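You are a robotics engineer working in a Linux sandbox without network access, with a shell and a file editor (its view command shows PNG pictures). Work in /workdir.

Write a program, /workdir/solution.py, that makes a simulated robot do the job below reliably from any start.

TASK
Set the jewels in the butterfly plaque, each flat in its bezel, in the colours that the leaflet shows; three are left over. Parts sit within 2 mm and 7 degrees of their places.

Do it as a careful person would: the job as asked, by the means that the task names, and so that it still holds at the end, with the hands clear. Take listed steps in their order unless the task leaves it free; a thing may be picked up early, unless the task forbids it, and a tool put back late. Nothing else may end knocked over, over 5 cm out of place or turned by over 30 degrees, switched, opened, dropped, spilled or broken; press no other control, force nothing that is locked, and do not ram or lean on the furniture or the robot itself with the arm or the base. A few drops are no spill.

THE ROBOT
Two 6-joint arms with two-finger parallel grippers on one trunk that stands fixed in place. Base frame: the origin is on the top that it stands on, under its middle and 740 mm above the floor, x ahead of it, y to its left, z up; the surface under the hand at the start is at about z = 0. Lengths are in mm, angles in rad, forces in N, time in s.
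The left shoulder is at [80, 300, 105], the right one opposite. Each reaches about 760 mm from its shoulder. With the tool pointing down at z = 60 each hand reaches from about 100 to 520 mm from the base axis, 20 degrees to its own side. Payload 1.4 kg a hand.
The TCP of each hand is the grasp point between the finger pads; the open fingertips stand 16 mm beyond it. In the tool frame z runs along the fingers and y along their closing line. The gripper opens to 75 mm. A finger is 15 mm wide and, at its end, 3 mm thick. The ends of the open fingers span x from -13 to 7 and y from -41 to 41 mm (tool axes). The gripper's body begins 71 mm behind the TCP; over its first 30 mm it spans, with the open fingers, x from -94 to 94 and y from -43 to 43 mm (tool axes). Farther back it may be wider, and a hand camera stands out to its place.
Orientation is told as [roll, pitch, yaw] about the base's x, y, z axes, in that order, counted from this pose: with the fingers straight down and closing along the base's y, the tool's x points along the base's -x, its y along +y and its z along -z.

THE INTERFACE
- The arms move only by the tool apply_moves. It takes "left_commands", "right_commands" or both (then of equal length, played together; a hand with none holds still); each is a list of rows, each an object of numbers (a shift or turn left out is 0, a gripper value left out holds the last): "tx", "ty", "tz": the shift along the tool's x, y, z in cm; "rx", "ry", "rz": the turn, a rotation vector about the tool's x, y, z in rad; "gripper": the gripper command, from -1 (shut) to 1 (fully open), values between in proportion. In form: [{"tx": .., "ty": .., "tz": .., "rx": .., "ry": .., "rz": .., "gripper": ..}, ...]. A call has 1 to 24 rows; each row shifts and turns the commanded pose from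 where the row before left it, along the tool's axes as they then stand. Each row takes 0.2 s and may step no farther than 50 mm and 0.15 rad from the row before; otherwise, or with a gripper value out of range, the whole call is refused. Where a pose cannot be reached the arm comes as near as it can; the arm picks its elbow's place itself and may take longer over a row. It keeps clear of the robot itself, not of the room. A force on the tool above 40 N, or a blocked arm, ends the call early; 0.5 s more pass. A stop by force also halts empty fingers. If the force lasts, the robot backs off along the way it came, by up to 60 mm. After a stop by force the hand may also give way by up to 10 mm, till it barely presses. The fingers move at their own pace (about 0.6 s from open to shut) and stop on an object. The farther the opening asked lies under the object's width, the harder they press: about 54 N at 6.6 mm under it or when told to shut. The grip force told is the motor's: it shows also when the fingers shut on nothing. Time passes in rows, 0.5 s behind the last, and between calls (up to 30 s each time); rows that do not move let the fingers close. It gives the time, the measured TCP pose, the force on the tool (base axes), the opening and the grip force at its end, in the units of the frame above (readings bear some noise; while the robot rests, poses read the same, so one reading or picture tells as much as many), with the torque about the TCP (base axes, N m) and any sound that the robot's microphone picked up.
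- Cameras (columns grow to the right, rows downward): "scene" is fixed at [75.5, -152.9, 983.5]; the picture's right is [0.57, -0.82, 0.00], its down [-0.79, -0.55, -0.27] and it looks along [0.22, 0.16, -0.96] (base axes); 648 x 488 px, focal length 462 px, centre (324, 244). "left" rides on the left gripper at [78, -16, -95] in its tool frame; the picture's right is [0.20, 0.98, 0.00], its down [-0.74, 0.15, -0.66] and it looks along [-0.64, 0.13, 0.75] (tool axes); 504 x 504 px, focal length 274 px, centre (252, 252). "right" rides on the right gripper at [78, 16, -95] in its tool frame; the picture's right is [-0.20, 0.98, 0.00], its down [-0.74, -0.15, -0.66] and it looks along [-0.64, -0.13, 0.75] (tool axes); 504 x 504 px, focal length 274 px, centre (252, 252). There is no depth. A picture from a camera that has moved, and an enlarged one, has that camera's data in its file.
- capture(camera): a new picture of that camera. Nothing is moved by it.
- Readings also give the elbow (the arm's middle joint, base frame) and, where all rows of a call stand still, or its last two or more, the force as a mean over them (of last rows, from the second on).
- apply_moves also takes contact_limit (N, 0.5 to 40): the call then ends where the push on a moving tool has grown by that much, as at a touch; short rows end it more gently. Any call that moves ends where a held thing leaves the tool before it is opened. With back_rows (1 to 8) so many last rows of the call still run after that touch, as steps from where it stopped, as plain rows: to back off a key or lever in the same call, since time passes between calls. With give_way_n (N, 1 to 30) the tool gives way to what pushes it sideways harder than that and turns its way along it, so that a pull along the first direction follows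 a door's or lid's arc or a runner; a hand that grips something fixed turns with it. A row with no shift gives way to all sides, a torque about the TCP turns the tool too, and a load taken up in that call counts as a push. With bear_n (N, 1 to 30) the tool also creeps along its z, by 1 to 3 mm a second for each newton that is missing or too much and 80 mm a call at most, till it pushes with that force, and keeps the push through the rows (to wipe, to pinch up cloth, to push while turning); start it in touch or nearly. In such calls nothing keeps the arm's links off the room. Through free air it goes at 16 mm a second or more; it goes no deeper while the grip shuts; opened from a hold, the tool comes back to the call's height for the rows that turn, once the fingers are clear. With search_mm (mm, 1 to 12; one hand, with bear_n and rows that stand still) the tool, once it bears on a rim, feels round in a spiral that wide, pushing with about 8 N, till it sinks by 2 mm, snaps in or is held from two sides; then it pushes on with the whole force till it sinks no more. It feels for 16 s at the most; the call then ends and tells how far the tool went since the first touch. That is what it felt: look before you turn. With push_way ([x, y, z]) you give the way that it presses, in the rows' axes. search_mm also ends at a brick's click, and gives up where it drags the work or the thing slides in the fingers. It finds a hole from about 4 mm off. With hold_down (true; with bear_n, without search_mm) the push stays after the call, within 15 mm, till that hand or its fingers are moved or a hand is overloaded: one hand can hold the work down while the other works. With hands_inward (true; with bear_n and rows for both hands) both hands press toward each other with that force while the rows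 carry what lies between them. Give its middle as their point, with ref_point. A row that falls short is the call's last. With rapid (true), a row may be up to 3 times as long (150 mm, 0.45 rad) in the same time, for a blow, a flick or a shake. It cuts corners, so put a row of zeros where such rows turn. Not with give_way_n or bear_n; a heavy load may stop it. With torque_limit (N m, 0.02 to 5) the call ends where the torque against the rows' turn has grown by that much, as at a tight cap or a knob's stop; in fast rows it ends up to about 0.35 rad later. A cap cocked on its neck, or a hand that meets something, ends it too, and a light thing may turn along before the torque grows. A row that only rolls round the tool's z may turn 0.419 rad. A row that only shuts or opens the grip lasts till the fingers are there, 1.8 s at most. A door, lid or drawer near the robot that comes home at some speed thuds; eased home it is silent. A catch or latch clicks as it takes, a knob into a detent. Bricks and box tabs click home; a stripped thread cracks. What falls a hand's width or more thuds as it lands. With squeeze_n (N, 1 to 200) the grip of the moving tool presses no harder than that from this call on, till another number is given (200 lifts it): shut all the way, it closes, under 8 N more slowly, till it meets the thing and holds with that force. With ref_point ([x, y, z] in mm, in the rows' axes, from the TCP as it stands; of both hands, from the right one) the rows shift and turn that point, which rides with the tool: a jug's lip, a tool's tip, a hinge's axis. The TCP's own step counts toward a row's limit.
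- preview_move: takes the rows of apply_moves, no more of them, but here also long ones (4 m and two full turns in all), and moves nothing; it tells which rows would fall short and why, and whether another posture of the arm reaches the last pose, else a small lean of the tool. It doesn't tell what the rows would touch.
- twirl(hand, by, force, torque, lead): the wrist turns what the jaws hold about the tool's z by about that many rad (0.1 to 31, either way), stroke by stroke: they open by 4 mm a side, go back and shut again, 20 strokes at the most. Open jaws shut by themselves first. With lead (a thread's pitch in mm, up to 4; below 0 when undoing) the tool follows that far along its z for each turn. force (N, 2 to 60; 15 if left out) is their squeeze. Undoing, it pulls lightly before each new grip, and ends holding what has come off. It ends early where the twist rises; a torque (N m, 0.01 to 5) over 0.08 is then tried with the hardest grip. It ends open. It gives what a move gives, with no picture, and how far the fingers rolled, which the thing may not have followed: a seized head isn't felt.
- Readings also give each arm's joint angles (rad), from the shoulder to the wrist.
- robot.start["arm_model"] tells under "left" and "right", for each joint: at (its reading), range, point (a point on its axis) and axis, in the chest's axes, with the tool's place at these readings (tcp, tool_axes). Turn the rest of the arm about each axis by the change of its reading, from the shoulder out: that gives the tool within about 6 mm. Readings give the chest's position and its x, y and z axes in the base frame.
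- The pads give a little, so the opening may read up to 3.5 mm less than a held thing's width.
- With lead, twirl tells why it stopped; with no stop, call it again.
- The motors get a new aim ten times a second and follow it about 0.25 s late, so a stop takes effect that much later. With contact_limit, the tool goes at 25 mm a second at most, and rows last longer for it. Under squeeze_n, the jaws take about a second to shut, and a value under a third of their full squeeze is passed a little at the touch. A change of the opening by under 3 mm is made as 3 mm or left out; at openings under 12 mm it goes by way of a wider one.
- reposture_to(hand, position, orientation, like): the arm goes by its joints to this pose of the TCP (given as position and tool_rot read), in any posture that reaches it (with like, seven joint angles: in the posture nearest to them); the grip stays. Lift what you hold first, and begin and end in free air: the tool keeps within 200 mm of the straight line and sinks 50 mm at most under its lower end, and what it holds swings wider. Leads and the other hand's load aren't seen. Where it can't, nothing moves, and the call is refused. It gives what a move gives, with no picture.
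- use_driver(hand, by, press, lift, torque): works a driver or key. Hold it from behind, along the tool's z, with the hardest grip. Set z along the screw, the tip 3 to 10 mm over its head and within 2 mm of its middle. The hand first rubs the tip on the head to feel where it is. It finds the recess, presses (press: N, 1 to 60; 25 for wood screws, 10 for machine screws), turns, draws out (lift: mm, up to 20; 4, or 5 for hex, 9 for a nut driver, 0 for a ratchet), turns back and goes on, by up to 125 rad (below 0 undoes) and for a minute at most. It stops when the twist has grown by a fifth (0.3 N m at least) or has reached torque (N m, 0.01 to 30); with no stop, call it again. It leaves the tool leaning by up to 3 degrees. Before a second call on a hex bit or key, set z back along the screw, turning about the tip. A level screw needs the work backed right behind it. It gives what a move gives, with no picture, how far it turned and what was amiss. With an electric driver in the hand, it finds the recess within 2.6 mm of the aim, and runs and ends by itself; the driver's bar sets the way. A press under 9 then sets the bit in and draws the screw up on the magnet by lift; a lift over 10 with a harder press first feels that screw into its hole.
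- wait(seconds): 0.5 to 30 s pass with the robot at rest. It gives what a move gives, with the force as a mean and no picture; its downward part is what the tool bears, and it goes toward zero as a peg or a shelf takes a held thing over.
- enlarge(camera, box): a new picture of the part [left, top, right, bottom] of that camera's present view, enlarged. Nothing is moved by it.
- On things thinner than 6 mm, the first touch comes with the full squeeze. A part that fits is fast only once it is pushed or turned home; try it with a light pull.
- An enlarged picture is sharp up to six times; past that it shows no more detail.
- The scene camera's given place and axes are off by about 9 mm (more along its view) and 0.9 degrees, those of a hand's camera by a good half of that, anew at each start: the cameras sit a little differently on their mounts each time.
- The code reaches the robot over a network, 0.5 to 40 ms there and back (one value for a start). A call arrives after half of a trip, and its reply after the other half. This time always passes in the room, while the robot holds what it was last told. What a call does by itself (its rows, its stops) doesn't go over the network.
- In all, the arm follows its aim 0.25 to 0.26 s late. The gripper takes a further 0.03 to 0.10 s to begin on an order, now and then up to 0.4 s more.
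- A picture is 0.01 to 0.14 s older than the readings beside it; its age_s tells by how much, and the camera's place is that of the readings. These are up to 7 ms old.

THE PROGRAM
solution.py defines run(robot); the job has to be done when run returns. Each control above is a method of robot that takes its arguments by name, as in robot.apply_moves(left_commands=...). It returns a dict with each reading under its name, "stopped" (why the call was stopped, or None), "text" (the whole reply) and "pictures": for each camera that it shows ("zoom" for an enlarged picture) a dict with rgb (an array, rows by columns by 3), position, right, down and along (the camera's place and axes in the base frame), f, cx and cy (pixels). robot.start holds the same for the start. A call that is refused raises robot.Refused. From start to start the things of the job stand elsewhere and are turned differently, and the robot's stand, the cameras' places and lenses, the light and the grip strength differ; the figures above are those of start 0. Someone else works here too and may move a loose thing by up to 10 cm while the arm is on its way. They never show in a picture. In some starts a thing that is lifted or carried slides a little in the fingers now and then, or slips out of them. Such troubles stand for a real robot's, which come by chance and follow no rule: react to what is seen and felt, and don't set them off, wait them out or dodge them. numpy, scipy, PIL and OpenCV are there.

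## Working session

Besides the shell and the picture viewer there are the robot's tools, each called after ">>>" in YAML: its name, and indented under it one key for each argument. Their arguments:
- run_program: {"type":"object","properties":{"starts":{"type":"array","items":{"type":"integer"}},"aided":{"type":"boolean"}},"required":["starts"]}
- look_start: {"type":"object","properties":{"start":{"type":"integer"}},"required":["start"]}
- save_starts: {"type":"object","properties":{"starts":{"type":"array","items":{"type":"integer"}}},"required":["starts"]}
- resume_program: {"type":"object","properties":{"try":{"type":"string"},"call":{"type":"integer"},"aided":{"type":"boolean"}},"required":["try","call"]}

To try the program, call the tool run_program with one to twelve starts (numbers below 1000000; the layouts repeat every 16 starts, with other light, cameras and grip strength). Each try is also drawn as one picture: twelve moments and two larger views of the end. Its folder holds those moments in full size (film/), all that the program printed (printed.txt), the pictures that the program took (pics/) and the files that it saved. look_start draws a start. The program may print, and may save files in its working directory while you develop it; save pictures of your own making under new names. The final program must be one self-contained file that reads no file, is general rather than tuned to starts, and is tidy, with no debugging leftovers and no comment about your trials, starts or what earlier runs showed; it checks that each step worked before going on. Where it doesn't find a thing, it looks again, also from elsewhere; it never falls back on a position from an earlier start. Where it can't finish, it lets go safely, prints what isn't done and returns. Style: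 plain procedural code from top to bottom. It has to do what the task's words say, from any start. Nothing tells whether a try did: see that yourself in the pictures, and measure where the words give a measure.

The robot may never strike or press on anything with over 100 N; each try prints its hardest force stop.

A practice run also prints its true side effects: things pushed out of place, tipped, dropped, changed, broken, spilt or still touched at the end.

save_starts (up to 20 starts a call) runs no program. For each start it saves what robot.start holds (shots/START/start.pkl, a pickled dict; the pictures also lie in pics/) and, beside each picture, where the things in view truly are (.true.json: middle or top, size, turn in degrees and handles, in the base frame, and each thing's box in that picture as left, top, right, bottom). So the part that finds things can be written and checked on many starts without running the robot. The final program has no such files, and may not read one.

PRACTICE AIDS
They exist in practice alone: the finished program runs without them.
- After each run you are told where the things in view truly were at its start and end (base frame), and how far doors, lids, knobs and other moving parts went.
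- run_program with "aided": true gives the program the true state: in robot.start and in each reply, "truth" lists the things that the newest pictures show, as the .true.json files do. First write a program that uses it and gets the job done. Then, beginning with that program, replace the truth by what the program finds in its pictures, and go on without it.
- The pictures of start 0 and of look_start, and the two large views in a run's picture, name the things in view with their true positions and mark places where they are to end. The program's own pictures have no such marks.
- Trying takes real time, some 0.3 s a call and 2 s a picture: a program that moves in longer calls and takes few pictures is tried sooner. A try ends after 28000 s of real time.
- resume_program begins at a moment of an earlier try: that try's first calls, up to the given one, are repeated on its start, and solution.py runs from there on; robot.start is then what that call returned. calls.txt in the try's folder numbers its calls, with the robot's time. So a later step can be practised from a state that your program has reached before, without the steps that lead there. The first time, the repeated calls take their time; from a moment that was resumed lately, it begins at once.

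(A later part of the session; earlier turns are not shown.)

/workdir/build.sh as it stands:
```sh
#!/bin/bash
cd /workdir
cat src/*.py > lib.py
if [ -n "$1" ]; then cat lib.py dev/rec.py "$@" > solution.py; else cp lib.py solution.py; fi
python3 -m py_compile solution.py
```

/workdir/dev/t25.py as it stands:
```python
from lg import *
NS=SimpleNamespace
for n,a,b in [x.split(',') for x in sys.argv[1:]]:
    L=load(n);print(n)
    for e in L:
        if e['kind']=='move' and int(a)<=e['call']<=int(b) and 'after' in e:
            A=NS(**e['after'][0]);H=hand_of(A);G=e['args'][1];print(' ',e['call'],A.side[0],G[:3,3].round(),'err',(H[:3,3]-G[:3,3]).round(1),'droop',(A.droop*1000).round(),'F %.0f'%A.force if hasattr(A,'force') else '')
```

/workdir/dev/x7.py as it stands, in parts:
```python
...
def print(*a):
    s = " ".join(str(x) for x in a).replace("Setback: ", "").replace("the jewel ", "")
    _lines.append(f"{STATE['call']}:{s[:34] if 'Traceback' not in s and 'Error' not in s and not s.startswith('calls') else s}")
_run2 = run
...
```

```bash
cd /workdir/dev; cp ../tmp/src_run023/10_models.py /dev/null; for a in "24/13 565 610" "24/13 845 880" "24/1 395 430" "24/4 245 310"; do python3 t22.py $a | cut -c1-190; done; python3 t25.py 24/13,572,600 | cut -c1-110
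```

```text
570 l tear w27 lean -0.00 plan 1 seen 0 [1. 0. 0.] true 0 [402.0, 56.0, 8.0] ['j 0.42'] een the open fingers
583 l tear w41 lean -0.25 plan 0 seen None  true 0 [421.0, 1.0, 8.0] ['t 0.21']  is not where it was
851 l tear w29 lean -0.82 plan 91 seen None  true 90 [141.0, -138.0, 24.0] ['t 0.43']  is not where it was
880 r tear w27 lean 0.35 plan 91 seen 91 [ 1. -0. -0.] true 90 [141.0, -138.0, 24.0] ['t 0.77'] 
400 r tear w28 lean 0.58 plan 86 seen None  true 180 [270.0, -348.0, 12.0] ['t 0.40']  is not where it was
433 r tear w41 lean -0.68 plan 180 seen 179 [ 1. -1. -1.] true 180 [270.0, -348.0, 12.0] ['j 0.10', 't 0.84'] 
279 r tear w27 lean -0.00 plan 1 seen None  true 0 [386.0, -285.0, 12.0] ['t 0.42']  is not where it was
310 r tear w27 lean -0.00 plan 1 seen 1 [-0.  0. -0.] true 0 [386.0, -285.0, 12.0] ['j 0.61'] 
24/13
  572 l [402.  65.   8.] err [ 1.4 -1.1  5.1] droop [  1.  -8. -14.   9.   0.  -1.] F 3
  573 l [402.  65.   8.] err [ 1.1 -0.9  3. ] droop [  3.  13. -16.  13.  -0.  -2.] F 2
  574 l [402.  65.   8.] err [-0.4  0.2 -3.4] droop [  3.  11. -16.  13.   0.  -2.] F 1
  575 l [402.  65.   8.] err [-0.3  0.2 -1.7] droop [  3.   9. -15.  12.   0.  -2.] F 1
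  577 l [402.  66.  62.] err [-1.8  1.4 -4.8] droop [  2.  13. -37.  26.   1.   1.] F 1
  581 l [409.  65.  62.] err [ 0.7 -1.6  2.6] droop [ 3.  5. -8. 11.  2. -0.] F 3
  583 l [300. 438. 244.] err [-2.4  0.6 -2.5] droop [  1.   6. -11.  11.   3.   1.] F 1
  587 l [237. 465. 180.] err [-3.4  0.3 -0.5] droop [ -1.   7. -13.  10.   1.   2.] F 1
  589 l [144. 492. 122.] err [-2.7  0.7  1.1] droop [ -3.   6. -11.   7.   0.   5.] F 1
  591 l [192. 512. 100.] err [-0.2 -0.3 -2.4] droop [ -4.   4. -11.   7.   1.   5.] F 1
  592 r [ 293. -141.  254.] err [-2.5 -0.5 -0.8] droop [ 1. -2. -3. -3. -3. -3.] F 2
  596 r [ 228. -112.  179.] err [0.1 0.4 2.3] droop [ 0. -3. -0. -5. -2. -3.] F 1
```

```bash
cd /workdir/dev; for f in x6.py x7.py; do sed -i 's/    _lines.append(f"{STATE/    if "lies turned" in s: s = "T"\n    if len(_lines) < 70 or s.startswith(("calls", "Not")) or "Error" in s: _lines.append(f"{STATE/' $f; done; cd ..; ./build.sh dev/x7.py; cp -r src tmp/src_run025
```

```text
(no output)
```

>>> run_program:
  starts: [7,8,14,2,10,15]
  aided: true

```text
start 7: the program ran to its end; ended at 1417 s after 1024 calls; force stops 0; side effects: none; picture: runs/025_start7/film.png
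truly, at the start (base frame, mm): butterfly plaque middle [224.0, -10.0, 12.0], turned 18.0 degrees; yellow round jewel middle [335.0, 297.0, 12.0], turned 20.0 degrees; red oblong jewel middle [184.0, -213.0, 12.0], turned 0.0 degrees; blue marquise jewel middle [249.0, -282.0, 12.0], turned 10.0 degrees; purple teardrop jewel middle [184.0, -281.0, 12.0], turned -17.0 degrees; pink round jewel middle [278.0, 265.0, 12.0], turned 4.0 degrees; teal hexagon jewel middle [250.0, -214.0, 12.0], turned 19.0 degrees; green oval jewel middle [302.0, 356.0, 12.0], turned 41.0 degrees; orange square jewel middle [244.0, 324.0, 12.0], turned 30.0 degrees; purple teardrop jewel middle [384.0, -216.0, 12.0], turned 21.0 degrees; pink round jewel middle [187.0, 292.0, 12.0], turned 33.0 degrees; teal hexagon jewel middle [381.0, -285.0, 12.0], turned 32.0 degrees; green oval jewel middle [393.0, 329.0, 12.0], turned 8.0 degrees; orange square jewel middle [316.0, -216.0, 12.0], turned 3.0 degrees; green teardrop jewel middle [316.0, -283.0, 12.0], turned 5.0 degrees; blue round jewel middle [360.0, 388.0, 12.0], turned 28.0 degrees
truly, at the end (base frame, mm): butterfly plaque middle [224.0, -10.0, 12.0], turned 18.0 degrees; yellow round jewel middle [335.0, 297.0, 12.0], turned 20.0 degrees; red oblong jewel middle [184.0, -213.0, 12.0], turned 0.0 degrees; blue marquise jewel middle [237.0, -51.0, 28.0], turned -72.0 degrees; purple teardrop jewel middle [260.0, 33.0, 28.0], turned -130.0 degrees; pink round jewel middle [278.0, 265.0, 12.0], turned 4.0 degrees; teal hexagon jewel middle [250.0, -214.0, 12.0], turned 19.0 degrees; green oval jewel middle [302.0, 356.0, 12.0], turned 41.0 degrees; orange square jewel middle [244.0, 324.0, 12.0], turned 30.0 degrees; purple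 teardrop jewel middle [169.0, 2.0, 28.0], turned -14.0 degrees; pink round jewel middle [187.0, 292.0, 12.0], turned 33.0 degrees; teal hexagon jewel middle [381.0, -285.0, 12.0], turned 32.0 degrees; green oval jewel middle [393.0, 329.0, 12.0], turned 8.0 degrees; orange square jewel middle [309.0, -224.0, 12.0], turned 0.0 degrees; jewel tray middle [290.0, 310.0, 5.0], turned -61.0 degrees; green teardrop jewel middle [314.0, -286.0, 12.0], turned 15.0 degrees
82:DROP 0 | 117:T | 136:the left arm stopped: out of reach | 149:T | 169:DROP 0 | 201:T | 264:DROP 7 | 288:DROP 7 | 350:DROP 7 | 370:DROP 7 | 390:the right arm stopped: stopped in  | 394:is not between the fingers | 435:T | 440:T | 446:something is in the left hand's wa | 453:something is in the left hand's wa | 480:T | 503:T | 540:DROP 8 | 561:DROP 8 | 588:T | 605:DROP 8 | 653:is not where it was | 733:is not where it was | 757:the fingers did not close on the j | 771:the fingers did not close on the j | 778:the right arm cannot reach the pla | 804:T | 826:DROP 8 | 845:is not between the open fingers | 855:is not between the open fingers | 865:is not between the open fingers | 876:is not between the open fingers | 905:T | 939:T | 967:T | 1024:calls 1024 robot time 1417.2 real 1678 cpu 190

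start 8: the program ran to its end; ended at 2548 s after 1802 calls; force stops 0; side effects: none; picture: runs/025_start8/film.png
truly, at the start (base frame, mm): butterfly plaque middle [294.0, 226.0, 12.0], turned -10.0 degrees; yellow round jewel middle [290.0, 448.0, 12.0], turned -23.0 degrees; red oblong jewel middle [241.0, 11.0, 12.0], turned -4.0 degrees; blue marquise jewel middle [301.0, -62.0, 12.0], turned 7.0 degrees; purple teardrop jewel middle [237.0, -57.0, 12.0], turned -21.0 degrees; pink round jewel middle [226.0, 464.0, 12.0], turned -39.0 degrees; teal hexagon jewel middle [306.0, 6.0, 12.0], turned 15.0 degrees; green oval jewel middle [307.0, 514.0, 12.0], turned -2.0 degrees; orange square jewel middle [243.0, 530.0, 12.0], turned -13.0 degrees; purple teardrop jewel middle [440.0, -5.0, 12.0], turned 17.0 degrees; pink round jewel middle [179.0, 546.0, 12.0], turned -11.0 degrees; teal hexagon jewel middle [432.0, -73.0, 12.0], turned 29.0 degrees; green oval jewel middle [354.0, 432.0, 12.0], turned -35.0 degrees; orange square jewel middle [372.0, 0.0, 12.0], turned -1.0 degrees; blue round jewel middle [371.0, 498.0, 12.0], turned -15.0 degrees; leaflet middle [630.0, 203.0, 133.0], turned -90.0 degrees
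truly, at the end (base frame, mm): butterfly plaque middle [294.0, 226.0, 12.0], turned -10.0 degrees; yellow round jewel middle [290.0, 448.0, 12.0], turned -23.0 degrees; red oblong jewel middle [336.0, 153.0, 44.0], turned -82.0 degrees; purple teardrop jewel middle [252.0, 264.0, 28.0], turned -42.0 degrees; pink round jewel middle [226.0, 464.0, 12.0], turned -39.0 degrees; teal hexagon jewel middle [345.0, 88.0, 35.0], turned -63.0 degrees; green oval jewel middle [307.0, 514.0, 12.0], turned -2.0 degrees; orange square jewel middle [243.0, 530.0, 12.0], turned -13.0 degrees; purple teardrop jewel middle [347.0, 246.0, 28.0], turned -158.0 degrees; pink round jewel middle [179.0, 546.0, 12.0], turned -11.0 degrees; teal hexagon jewel middle [295.0, -49.0, 18.0], turned -51.0 degrees; green oval jewel middle [354.0, 432.0, 12.0], turned -35.0 degrees; orange square jewel middle [357.0, 22.0, 26.0], turned -68.0 degrees; pink oval jewel middle [162.0, 480.0, 12.0], turned -24.0 degrees; jewel tray middle [266.0, 489.0, 5.0], turned -104.0 degrees; blue round jewel middle [371.0, 498.0, 12.0], turned -15.0 degrees
82:DROP 0 | 99:the left arm stopped: stopped in r | 101:is not between the fingers | 150:the left arm stopped: out of reach | 165:T | 185:DROP 0 | 231:DROP 7 | 263:DROP 7 | 279:the fingers did not close on the j | 291:the fingers did not close on the j | 318:T | 338:DROP 7 | 365:T | 388:T | 409:DROP 7 | 513:is not where it was | 547:T | 572:T | 611:DROP 8 | 631:DROP 8 | 656:is not where it was | 680:DROP 8 | 707:T | 724:DROP 8 | 751:the plaque is not where it was | 802:is not where it was | 879:is not where it was | 957:is not where it was | 1039:is not where it was | 1099:T | 1121:is not where it was | 1201:is not where it was | 1279:is not where it was |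 1358:is not where it was | 1438:is not where it was | 1515:is not where it was | 1802:Not done: the marquise at (0, -42) | 1802:calls 1802 robot time 2548.3 real 3455 cpu 877

start 14: the program ran to its end; ended at 912 s after 647 calls; force stops 0; side effects: none; picture: runs/025_start14/film.png
truly, at the start (base frame, mm): butterfly plaque middle [250.0, -89.0, 12.0], turned 160.0 degrees; yellow round jewel middle [311.0, 145.0, 12.0], turned 1.0 degrees; red oblong jewel middle [220.0, -343.0, 12.0], turned 3.0 degrees; blue marquise jewel middle [289.0, -408.0, 12.0], turned 14.0 degrees; pink round jewel middle [246.0, 134.0, 12.0], turned -16.0 degrees; teal hexagon jewel middle [286.0, -340.0, 12.0], turned 23.0 degrees; green oval jewel middle [300.0, 212.0, 12.0], turned 22.0 degrees; orange square jewel middle [235.0, 201.0, 12.0], turned 11.0 degrees; purple teardrop jewel middle [420.0, -334.0, 12.0], turned 25.0 degrees; pink round jewel middle [170.0, 189.0, 12.0], turned 13.0 degrees; teal hexagon jewel middle [421.0, -402.0, 12.0], turned 36.0 degrees; green oval jewel middle [376.0, 156.0, 12.0], turned -11.0 degrees; orange square jewel middle [352.0, -337.0, 12.0], turned 6.0 degrees; blue round jewel middle [365.0, 223.0, 12.0], turned 9.0 degrees; green teardrop jewel middle [357.0, -405.0, 12.0], turned 9.0 degrees; jewel tray middle [321.0, -373.0, 5.0], turned -88.0 degrees
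truly, at the end (base frame, mm): butterfly plaque middle [250.0, -89.0, 12.0], turned 160.0 degrees; yellow round jewel middle [311.0, 145.0, 12.0], turned 1.0 degrees; red oblong jewel middle [220.0, -343.0, 12.0], turned 3.0 degrees; blue marquise jewel middle [265.0, -50.0, 28.0], turned 70.0 degrees; purple teardrop jewel middle [195.0, -100.0, 28.0], turned 12.0 degrees; pink round jewel middle [246.0, 134.0, 12.0], turned -16.0 degrees; teal hexagon jewel middle [286.0, -340.0, 12.0], turned 23.0 degrees; green oval jewel middle [300.0, 212.0, 12.0], turned 22.0 degrees; orange square jewel middle [235.0, 201.0, 12.0], turned 11.0 degrees; purple teardrop jewel middle [285.0, -133.0, 28.0], turned 128.0 degrees; pink round jewel middle [170.0, 189.0, 12.0], turned 13.0 degrees; teal hexagon jewel middle [421.0, -403.0, 12.0], turned 36.0 degrees; green oval jewel middle [376.0, 156.0, 12.0], turned -11.0 degrees; orange square jewel middle [352.0, -337.0, 12.0], turned 6.0 degrees; jewel tray middle [321.0, -373.0, 5.0], turned -88.0 degrees; green teardrop jewel middle [357.0, -405.0, 12.0], turned 9.0 degrees
85:DROP 0 | 112:T | 136:T | 155:DROP 0 | 181:T | 237:DROP 7 | 258:DROP 7 | 278:DROP 7 | 298:DROP 7 | 347:DROP 8 | 367:DROP 8 | 406:DROP 8 | 445:DROP 8 | 462:the fingers did not close on the j | 474:the fingers did not close on the j | 488:the fingers did not close on the j | 503:the fingers did not close on the j | 518:the fingers did not close on the j | 530:the fingers did not close on the j | 536:the left arm stopped: out of reach | 540:the left arm stopped: out of reach | 544:the left arm stopped: out of reach | 548:the left arm stopped: out of reach | 552:the left arm stopped: out of reach | 556:the left arm stopped: out of reach | 608:T | 647:calls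 647 robot time 912.0 real 1072 cpu 116

start 2: the program ran to its end; ended at 1568 s after 1187 calls; force stops 0; side effects: none; picture: runs/025_start2/film.png
truly, at the start (base frame, mm): butterfly plaque middle [225.0, 43.0, 12.0], turned -179.0 degrees; yellow round jewel middle [391.0, 267.0, 12.0], turned 0.0 degrees; red oblong jewel middle [208.0, -151.0, 12.0], turned -7.0 degrees; blue marquise jewel middle [264.0, -228.0, 12.0], turned 3.0 degrees; purple teardrop jewel middle [200.0, -219.0, 12.0], turned -24.0 degrees; pink round jewel middle [326.0, 256.0, 12.0], turned -16.0 degrees; teal hexagon jewel middle [273.0, -161.0, 12.0], turned 12.0 degrees; green oval jewel middle [380.0, 334.0, 12.0], turned 21.0 degrees; orange square jewel middle [314.0, 323.0, 12.0], turned 10.0 degrees; purple teardrop jewel middle [406.0, -179.0, 12.0], turned 14.0 degrees; pink round jewel middle [249.0, 312.0, 12.0], turned 13.0 degrees; teal hexagon jewel middle [394.0, -246.0, 12.0], turned 26.0 degrees; green oval jewel middle [456.0, 278.0, 12.0], turned -11.0 degrees; orange square jewel middle [339.0, -170.0, 12.0], turned -4.0 degrees; jewel tray middle [353.0, 295.0, 5.0], turned -80.0 degrees; blue round jewel middle [445.0, 345.0, 12.0], turned 8.0 degrees
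truly, at the end (base frame, mm): butterfly plaque middle [225.0, 43.0, 12.0], turned -179.0 degrees; yellow round jewel middle [391.0, 267.0, 12.0], turned 0.0 degrees; red oblong jewel middle [205.0, -154.0, 12.0], turned -13.0 degrees; blue marquise jewel middle [224.0, 85.0, 28.0], turned -89.0 degrees; purple teardrop jewel middle [66.0, 178.0, 11.0], turned -178.0 degrees; pink round jewel middle [327.0, 257.0, 12.0], turned -16.0 degrees; teal hexagon jewel middle [275.0, -163.0, 12.0], turned 13.0 degrees; green oval jewel middle [380.0, 334.0, 12.0], turned 21.0 degrees; orange square jewel middle [311.0, 323.0, 12.0], turned 11.0 degrees; purple teardrop jewel middle [274.0, 15.0, 28.0], turned 149.0 degrees; pink round jewel middle [247.0, 312.0, 12.0], turned 13.0 degrees; teal hexagon jewel middle [395.0, -248.0, 12.0], turned 26.0 degrees; green oval jewel middle [456.0, 278.0, 12.0], turned -11.0 degrees; orange square jewel middle [339.0, -172.0, 12.0], turned -4.0 degrees; jewel tray middle [353.0, 295.0, 5.0], turned -80.0 degrees; pink oval jewel middle [261.0, 245.0, 12.0], turned -1.0 degrees
24:the plaque is nowhere to be seen | 111:DROP 0 | 161:T | 182:DROP 0 | 235:DROP 7 | 257:DROP 7 | 367:something is in the left hand's wa | 399:T | 424:T | 442:DROP 7 | 477:T | 500:T | 517:DROP 7 | 531:the fingers did not close on the j | 537:T | 561:T | 584:T | 592:the right arm stopped: out of reac | 611:DROP 8 | 638:T | 655:DROP 8 | 685:T | 695:the right arm stopped: out of reac | 744:DROP 8 | 760:something is in the left hand's wa | 773:something is in the left hand's wa | 785:something is in the right hand's w | 835:T | 848:something is in the left hand's wa | 876:T | 904:T | 951:the fingers did not close on the j | 953:the right arm stopped: out of reac |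 964:the left arm stopped: out of reach | 968:the left arm stopped: out of reach | 972:the left arm stopped: out of reach | 976:the left arm stopped: out of reach | 980:the left arm stopped: out of reach | 988:the left arm stopped: out of reach | 1000:the right arm stopped: out of reac | 1004:the right arm stopped: out of reac | 1008:the right arm stopped: out of reac | 1012:the right arm stopped: out of reac | 1016:the right arm stopped: out of reac | 1020:the right arm stopped: out of reac | 1024:the right arm stopped: out of reac | 1028:the right arm stopped: out of reac | 1032:the right arm stopped: out of reac | 1036:the right arm stopped: out of reac | 1040:the right arm stopped: out of reac | 1044:the right arm stopped: out of reac | 1048:the right arm stopped: out of reac | 1052:the right arm stopped: out of reac | 1056:the right arm stopped: out of reac | 1060:the right arm stopped: out of reac | 1064:the right arm stopped: out of reac | 1068:the right arm stopped: out of reac | 1072:the right arm stopped: out of reac | 1075:the right arm stopped: out of reac | 1079:the right arm stopped: out of reac | 1083:the right arm stopped: out of reac | 1087:the right arm stopped: out of reac | 1091:the right arm stopped: out of reac | 1095:the right arm stopped: out of reac | 1099:the right arm stopped: out of reac | 1103:the right arm stopped: out of reac | 1107:the right arm stopped: out of reac | 1111:the right arm stopped: out of reac | 1115:the right arm stopped: out of reac | 1119:the right arm stopped: out of reac | 1187:Not done: the teardrop at (53, 32) | 1187:calls 1187 robot time 1567.5 real 1812 cpu 255

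start 10: the program ran to its end; ended at 1745 s after 1180 calls; force stops 0; side effects: none; picture: runs/025_start10/film.png
truly, at the start (base frame, mm): butterfly plaque middle [212.0, 4.0, 12.0], turned 179.0 degrees; yellow round jewel middle [366.0, 224.0, 12.0], turned -5.0 degrees; red oblong jewel middle [274.0, -183.0, 12.0], turned -5.0 degrees; blue marquise jewel middle [332.0, -258.0, 12.0], turned 6.0 degrees; purple teardrop jewel middle [268.0, -252.0, 12.0], turned -22.0 degrees; pink round jewel middle [300.0, 219.0, 12.0], turned -21.0 degrees; teal hexagon jewel middle [339.0, -190.0, 12.0], turned 14.0 degrees; green oval jewel middle [361.0, 292.0, 12.0], turned 16.0 degrees; orange square jewel middle [295.0, 287.0, 12.0], turned 5.0 degrees; purple teardrop jewel middle [472.0, -203.0, 12.0], turned 16.0 degrees; pink round jewel middle [230.0, 282.0, 12.0], turned 8.0 degrees; teal hexagon jewel middle [464.0, -271.0, 12.0], turned 28.0 degrees; green oval jewel middle [432.0, 229.0, 12.0], turned -17.0 degrees; orange square jewel middle [405.0, -197.0, 12.0], turned -2.0 degrees; blue round jewel middle [427.0, 297.0, 12.0], turned 3.0 degrees; green teardrop jewel middle [400.0, -265.0, 12.0], turned 1.0 degrees
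truly, at the end (base frame, mm): butterfly plaque middle [211.0, 4.0, 12.0], turned 178.0 degrees; yellow round jewel middle [366.0, 224.0, 12.0], turned -5.0 degrees; red oblong jewel middle [323.0, -238.0, 12.0], turned -8.0 degrees; blue marquise jewel middle [212.0, 46.0, 28.0], turned 89.0 degrees; purple teardrop jewel middle [259.0, -26.0, 28.0], turned 147.0 degrees; pink round jewel middle [300.0, 219.0, 12.0], turned -21.0 degrees; teal hexagon jewel middle [340.0, -191.0, 12.0], turned 14.0 degrees; green oval jewel middle [361.0, 292.0, 12.0], turned 16.0 degrees; orange square jewel middle [295.0, 287.0, 12.0], turned 5.0 degrees; purple teardrop jewel middle [163.0, -24.0, 28.0], turned 31.0 degrees; pink round jewel middle [230.0, 282.0, 12.0], turned 8.0 degrees; teal hexagon jewel middle [462.0, -270.0, 12.0], turned 28.0 degrees; green oval jewel middle [432.0, 229.0, 12.0], turned -17.0 degrees; orange square jewel middle [403.0, -197.0, 12.0], turned -2.0 degrees; jewel tray middle [331.0, 256.0, 5.0], turned -86.0 degrees; green teardrop jewel middle [399.0, -264.0, 12.0], turned 1.0 degrees
82:DROP 0 | 102:DROP 0 | 177:DROP 7 | 197:DROP 7 | 218:DROP 7 | 236:something is in the left hand's wa | 248:the right arm stopped: stopped in  | 254:T | 268:the left arm cannot reach the plac | 309:T | 326:the left arm stopped: out of reach | 343:T | 362:DROP 7 | 413:something is in the left hand's wa | 433:something is in the right hand's w | 461:is not where it was | 478:something is in the right hand's w | 491:is not between the open fingers | 517:T | 523:T | 530:T | 560:T | 576:the fingers did not close on the j | 605:T | 627:DROP 8 | 651:DROP 8 | 672:DROP 8 | 699:is not where it was | 754:is not where it was | 775:something is in the left hand's wa | 801:T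 | 811:the right arm stopped: out of reac | 834:something is in the left hand's wa | 843:the right arm stopped: out of reac | 851:the right arm stopped: out of reac | 870:the left arm stopped: out of reach | 880:the right arm stopped: out of reac | 894:the left arm stopped: out of reach | 900:the right arm stopped: out of reac | 904:the right arm stopped: out of reac | 912:the right arm stopped: out of reac | 963:T | 1008:DROP 8 | 1082:is not where it was | 1114:T | 1125:the fingers did not close on the j | 1132:T | 1180:calls 1180 robot time 1745.0 real 1913 cpu 229

start 15: the program ran to its end; ended at 1686 s after 1194 calls; force stops 1, the hardest at 44 N; side effects: none; picture: runs/025_start15/film.png
truly, at the start (base frame, mm): butterfly plaque middle [277.0, 221.0, 12.0], turned 16.0 degrees; yellow round jewel middle [299.0, 463.0, 12.0], turned -17.0 degrees; red oblong jewel middle [196.0, -52.0, 12.0], turned 17.0 degrees; blue marquise jewel middle [278.0, -100.0, 12.0], turned 27.0 degrees; purple teardrop jewel middle [216.0, -118.0, 12.0], turned 0.0 degrees; pink round jewel middle [233.0, 472.0, 12.0], turned -33.0 degrees; teal hexagon jewel middle [259.0, -34.0, 12.0], turned 36.0 degrees; green oval jewel middle [308.0, 530.0, 12.0], turned 4.0 degrees; orange square jewel middle [242.0, 539.0, 12.0], turned -7.0 degrees; purple teardrop jewel middle [388.0, 3.0, 12.0], turned 38.0 degrees; pink round jewel middle [177.0, 548.0, 12.0], turned -4.0 degrees; teal hexagon jewel middle [405.0, -64.0, 12.0], turned 49.0 degrees; green oval jewel middle [364.0, 454.0, 12.0], turned -29.0 degrees; orange square jewel middle [323.0, -16.0, 12.0], turned 20.0 degrees; pink oval jewel middle [168.0, 481.0, 12.0], turned -18.0 degrees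; jewel tray middle [271.0, 501.0, 5.0], turned -98.0 degrees
truly, at the end (base frame, mm): butterfly plaque middle [277.0, 221.0, 12.0], turned 16.0 degrees; yellow round jewel middle [299.0, 463.0, 12.0], turned -17.0 degrees; red oblong jewel middle [196.0, -53.0, 12.0], turned 17.0 degrees; blue marquise jewel middle [289.0, 181.0, 28.0], turned -73.0 degrees; purple teardrop jewel middle [315.0, 262.0, 28.0], turned -132.0 degrees; pink round jewel middle [233.0, 472.0, 12.0], turned -33.0 degrees; teal hexagon jewel middle [259.0, -34.0, 12.0], turned 36.0 degrees; green oval jewel middle [308.0, 530.0, 12.0], turned 4.0 degrees; orange square jewel middle [242.0, 539.0, 12.0], turned -7.0 degrees; purple teardrop jewel middle [223.0, 236.0, 28.0], turned -16.0 degrees; pink round jewel middle [177.0, 548.0, 12.0], turned -4.0 degrees; teal hexagon jewel middle [405.0, -64.0, 12.0], turned 49.0 degrees; green oval jewel middle [364.0, 454.0, 12.0], turned -29.0 degrees; orange square jewel middle [323.0, -17.0, 12.0], turned 20.0 degrees; pink oval jewel middle [168.0, 481.0, 12.0], turned -18.0 degrees; jewel tray middle [271.0, 501.0, 5.0], turned -98.0 degrees
92:DROP 0 | 110:something is in the left hand's wa | 138:T | 155:DROP 0 | 189:T | 216:T | 270:DROP 7 | 317:DROP 7 | 355:DROP 7 | 385:is not where it was | 417:is not where it was | 495:DROP 7 | 533:T | 561:T | 581:DROP 8 | 603:DROP 8 | 614:T | 621:T | 626:T | 638:the left arm stopped: stopped in r | 666:is not where it was | 695:is not where it was | 728:is not where it was | 758:is not where it was | 790:is not where it was | 821:is not where it was | 854:is not where it was | 884:is not where it was | 914:is not where it was | 948:T | 1025:is not where it was | 1052:DROP 8 | 1088:T | 1096:T | 1116:the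 left arm stopped: stopped in r | 1124:T | 1146:DROP 8 | 1194:calls 1194 robot time 1686.4 real 1942 cpu 305
```

```bash
cd /workdir/dev; python3 tr.py 25/8 724 756 | cut -c1-160 | grep -v "jewel .* top"
```

```text
724 fingers 75.0 -> 74.7 
725 fingers 75.0 -> 74.7 
726   move l [289.1 306.4 136.9] err [-0.9  2.7  0.2] [0.7 0.1 0.1] droop [23.  4.  4. -2.  4.  9.] F [ 1.  0. -1.]
728 identify left [314. 371.  14.] -99 ('teardrop', array([315., 370.,  48.]))
729 PICK  
729 fingers 75.0 -> 74.7 
730   move l [314.3 369.7  62. ] err [0.4 0.9 1.4] [ 0.1 -0.1  0.1] droop [22.  4.  6. -3.  2.  9.] F [ 0. -1. -0.]
731 identify left [315. 370.   9.] -99 ('teardrop', array([315., 370.,  48.]))
732 fingers 43.0 -> 42.8 
733   move l [314.1 369.6  25. ] err [-0.4 -0.4  1. ] [-0.1  0.  -0. ] droop [23.  5.  6. -4.  3.  9.] F [0. 0. 0.]
734   move l [314.1 369.6   7. ] err [-0.1 -0.6 -0.2] [ 0.1  0.  -0.2] droop [23.  5.  6. -4.  2.  9.] F [-0.  1.  0.]
736 fingers 0 -> 26.4 
737   move l [313.5 368.9  20.6] err [-0.2 -0.4 -0.2] [-0.2 -0.1  0. ] droop [23.  6.  5. -3.  4. 10.] F [ 0. -1. -0.]
738     held [ 1.4  0.4 -5.4  0.  -0.2 -0.6]
739 fingers 75.0 -> 74.7 
740   move l [313.5 368.7  62. ] err [-0.4 -0.4 -0.3] [ 0.1 -0.   0. ] droop [24.  6.  4. -3.  3.  9.] F [-0.  0. -1.]
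741   move l [299.9 188.5  62. ] err [-0.8  0.3  0.4] [-0.1 -0.  -0.1] droop [24.  8.  3. -3.  2.  9.] F [1. 0. 0.]
742     plaque None 
743   move l [191.7 512.5  62. ] err [-0.9 -0.  -0.5] [0.2 0.2 0.2] droop [23.  7.  3. -3.  2.  9.] F [-0. -1.  0.]
745   move r [187.9 -24.2 294. ] err [ 0.4  2.8 -3.1] [ 0.1  0.8 -0.1] droop [-3.  2.  5. -8.  5.  5.] F [ 0. -1. -0.]
748   move r [207.2 -65.8 243.8] err [-0.   2.8  0.4] [-0.1 -0.2  0.3] droop [-6. -6.  8. -6.  7.  6.] F [0. 1. 0.]
751 fingers 75.0 -> 74.7 
752 fingers 75.0 -> 74.7 
753   move r [ 310. -300.  100.] err [-1.1 -1.5  1.5] [ 0.  -0.4  0.1] droop [-5. -3.  7. -7.  7.  4.] F [-1. -0.  1.]
754   move l [259.  268.9  62. ] err [-0.1  0.7  0.2] [ 0.4 -0.3  0.1] droop [23.  9.  1. -1. -1.  8.] F [0. 1. 0.]
755     plaque [-1.2  0.3 -0.1  0.1 -0.  -0. ] 
```

View /workdir/tmp/a.png

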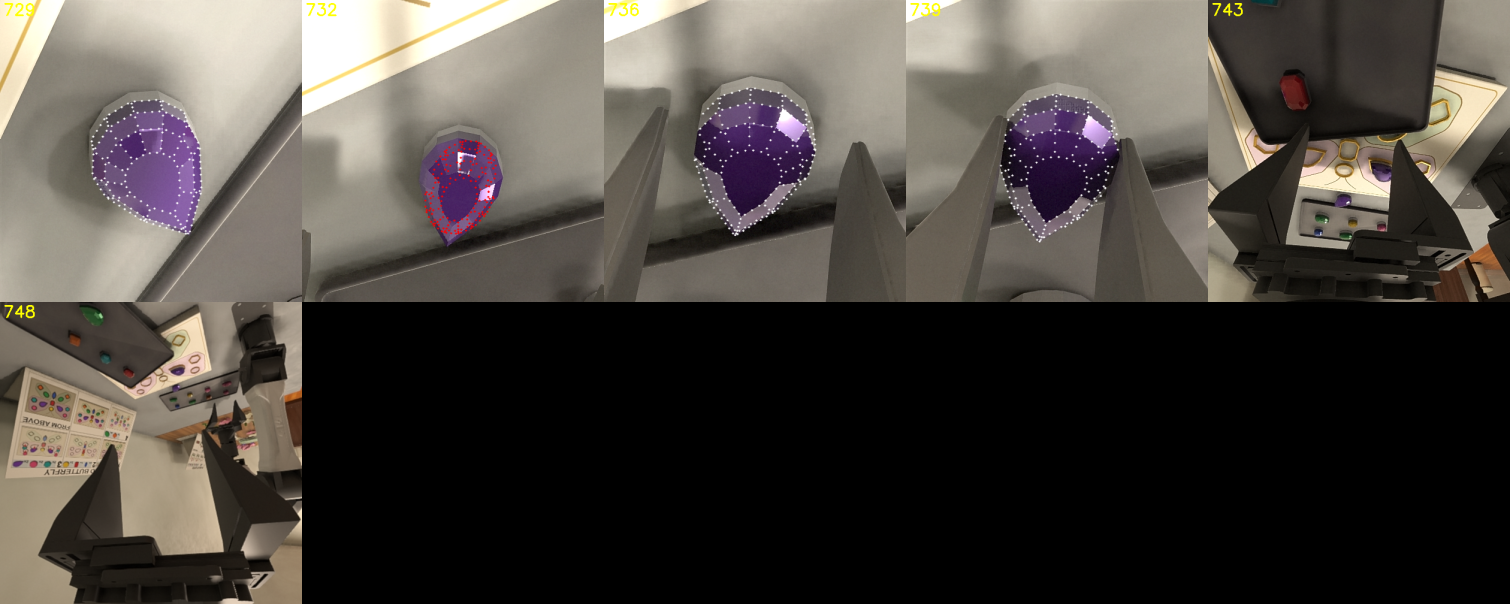

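```bash
cd /workdir && ls && wc -l src/*.py
```

```text
__pycache__
build.sh
dev
lib.py
pics
runs
shots
solution.py
src
start0
tmp
  212 src/10_models.py
  117 src/20_pictures.py
   87 src/30_plaque.py
  219 src/40_jewels.py
  210 src/50_arms.py
  200 src/60_calibration.py
   64 src/65_leaflet.py
  150 src/70_survey.py
  141 src/80_planning.py
  178 src/85_handling.py
  104 src/90_job.py
 1682 total
```

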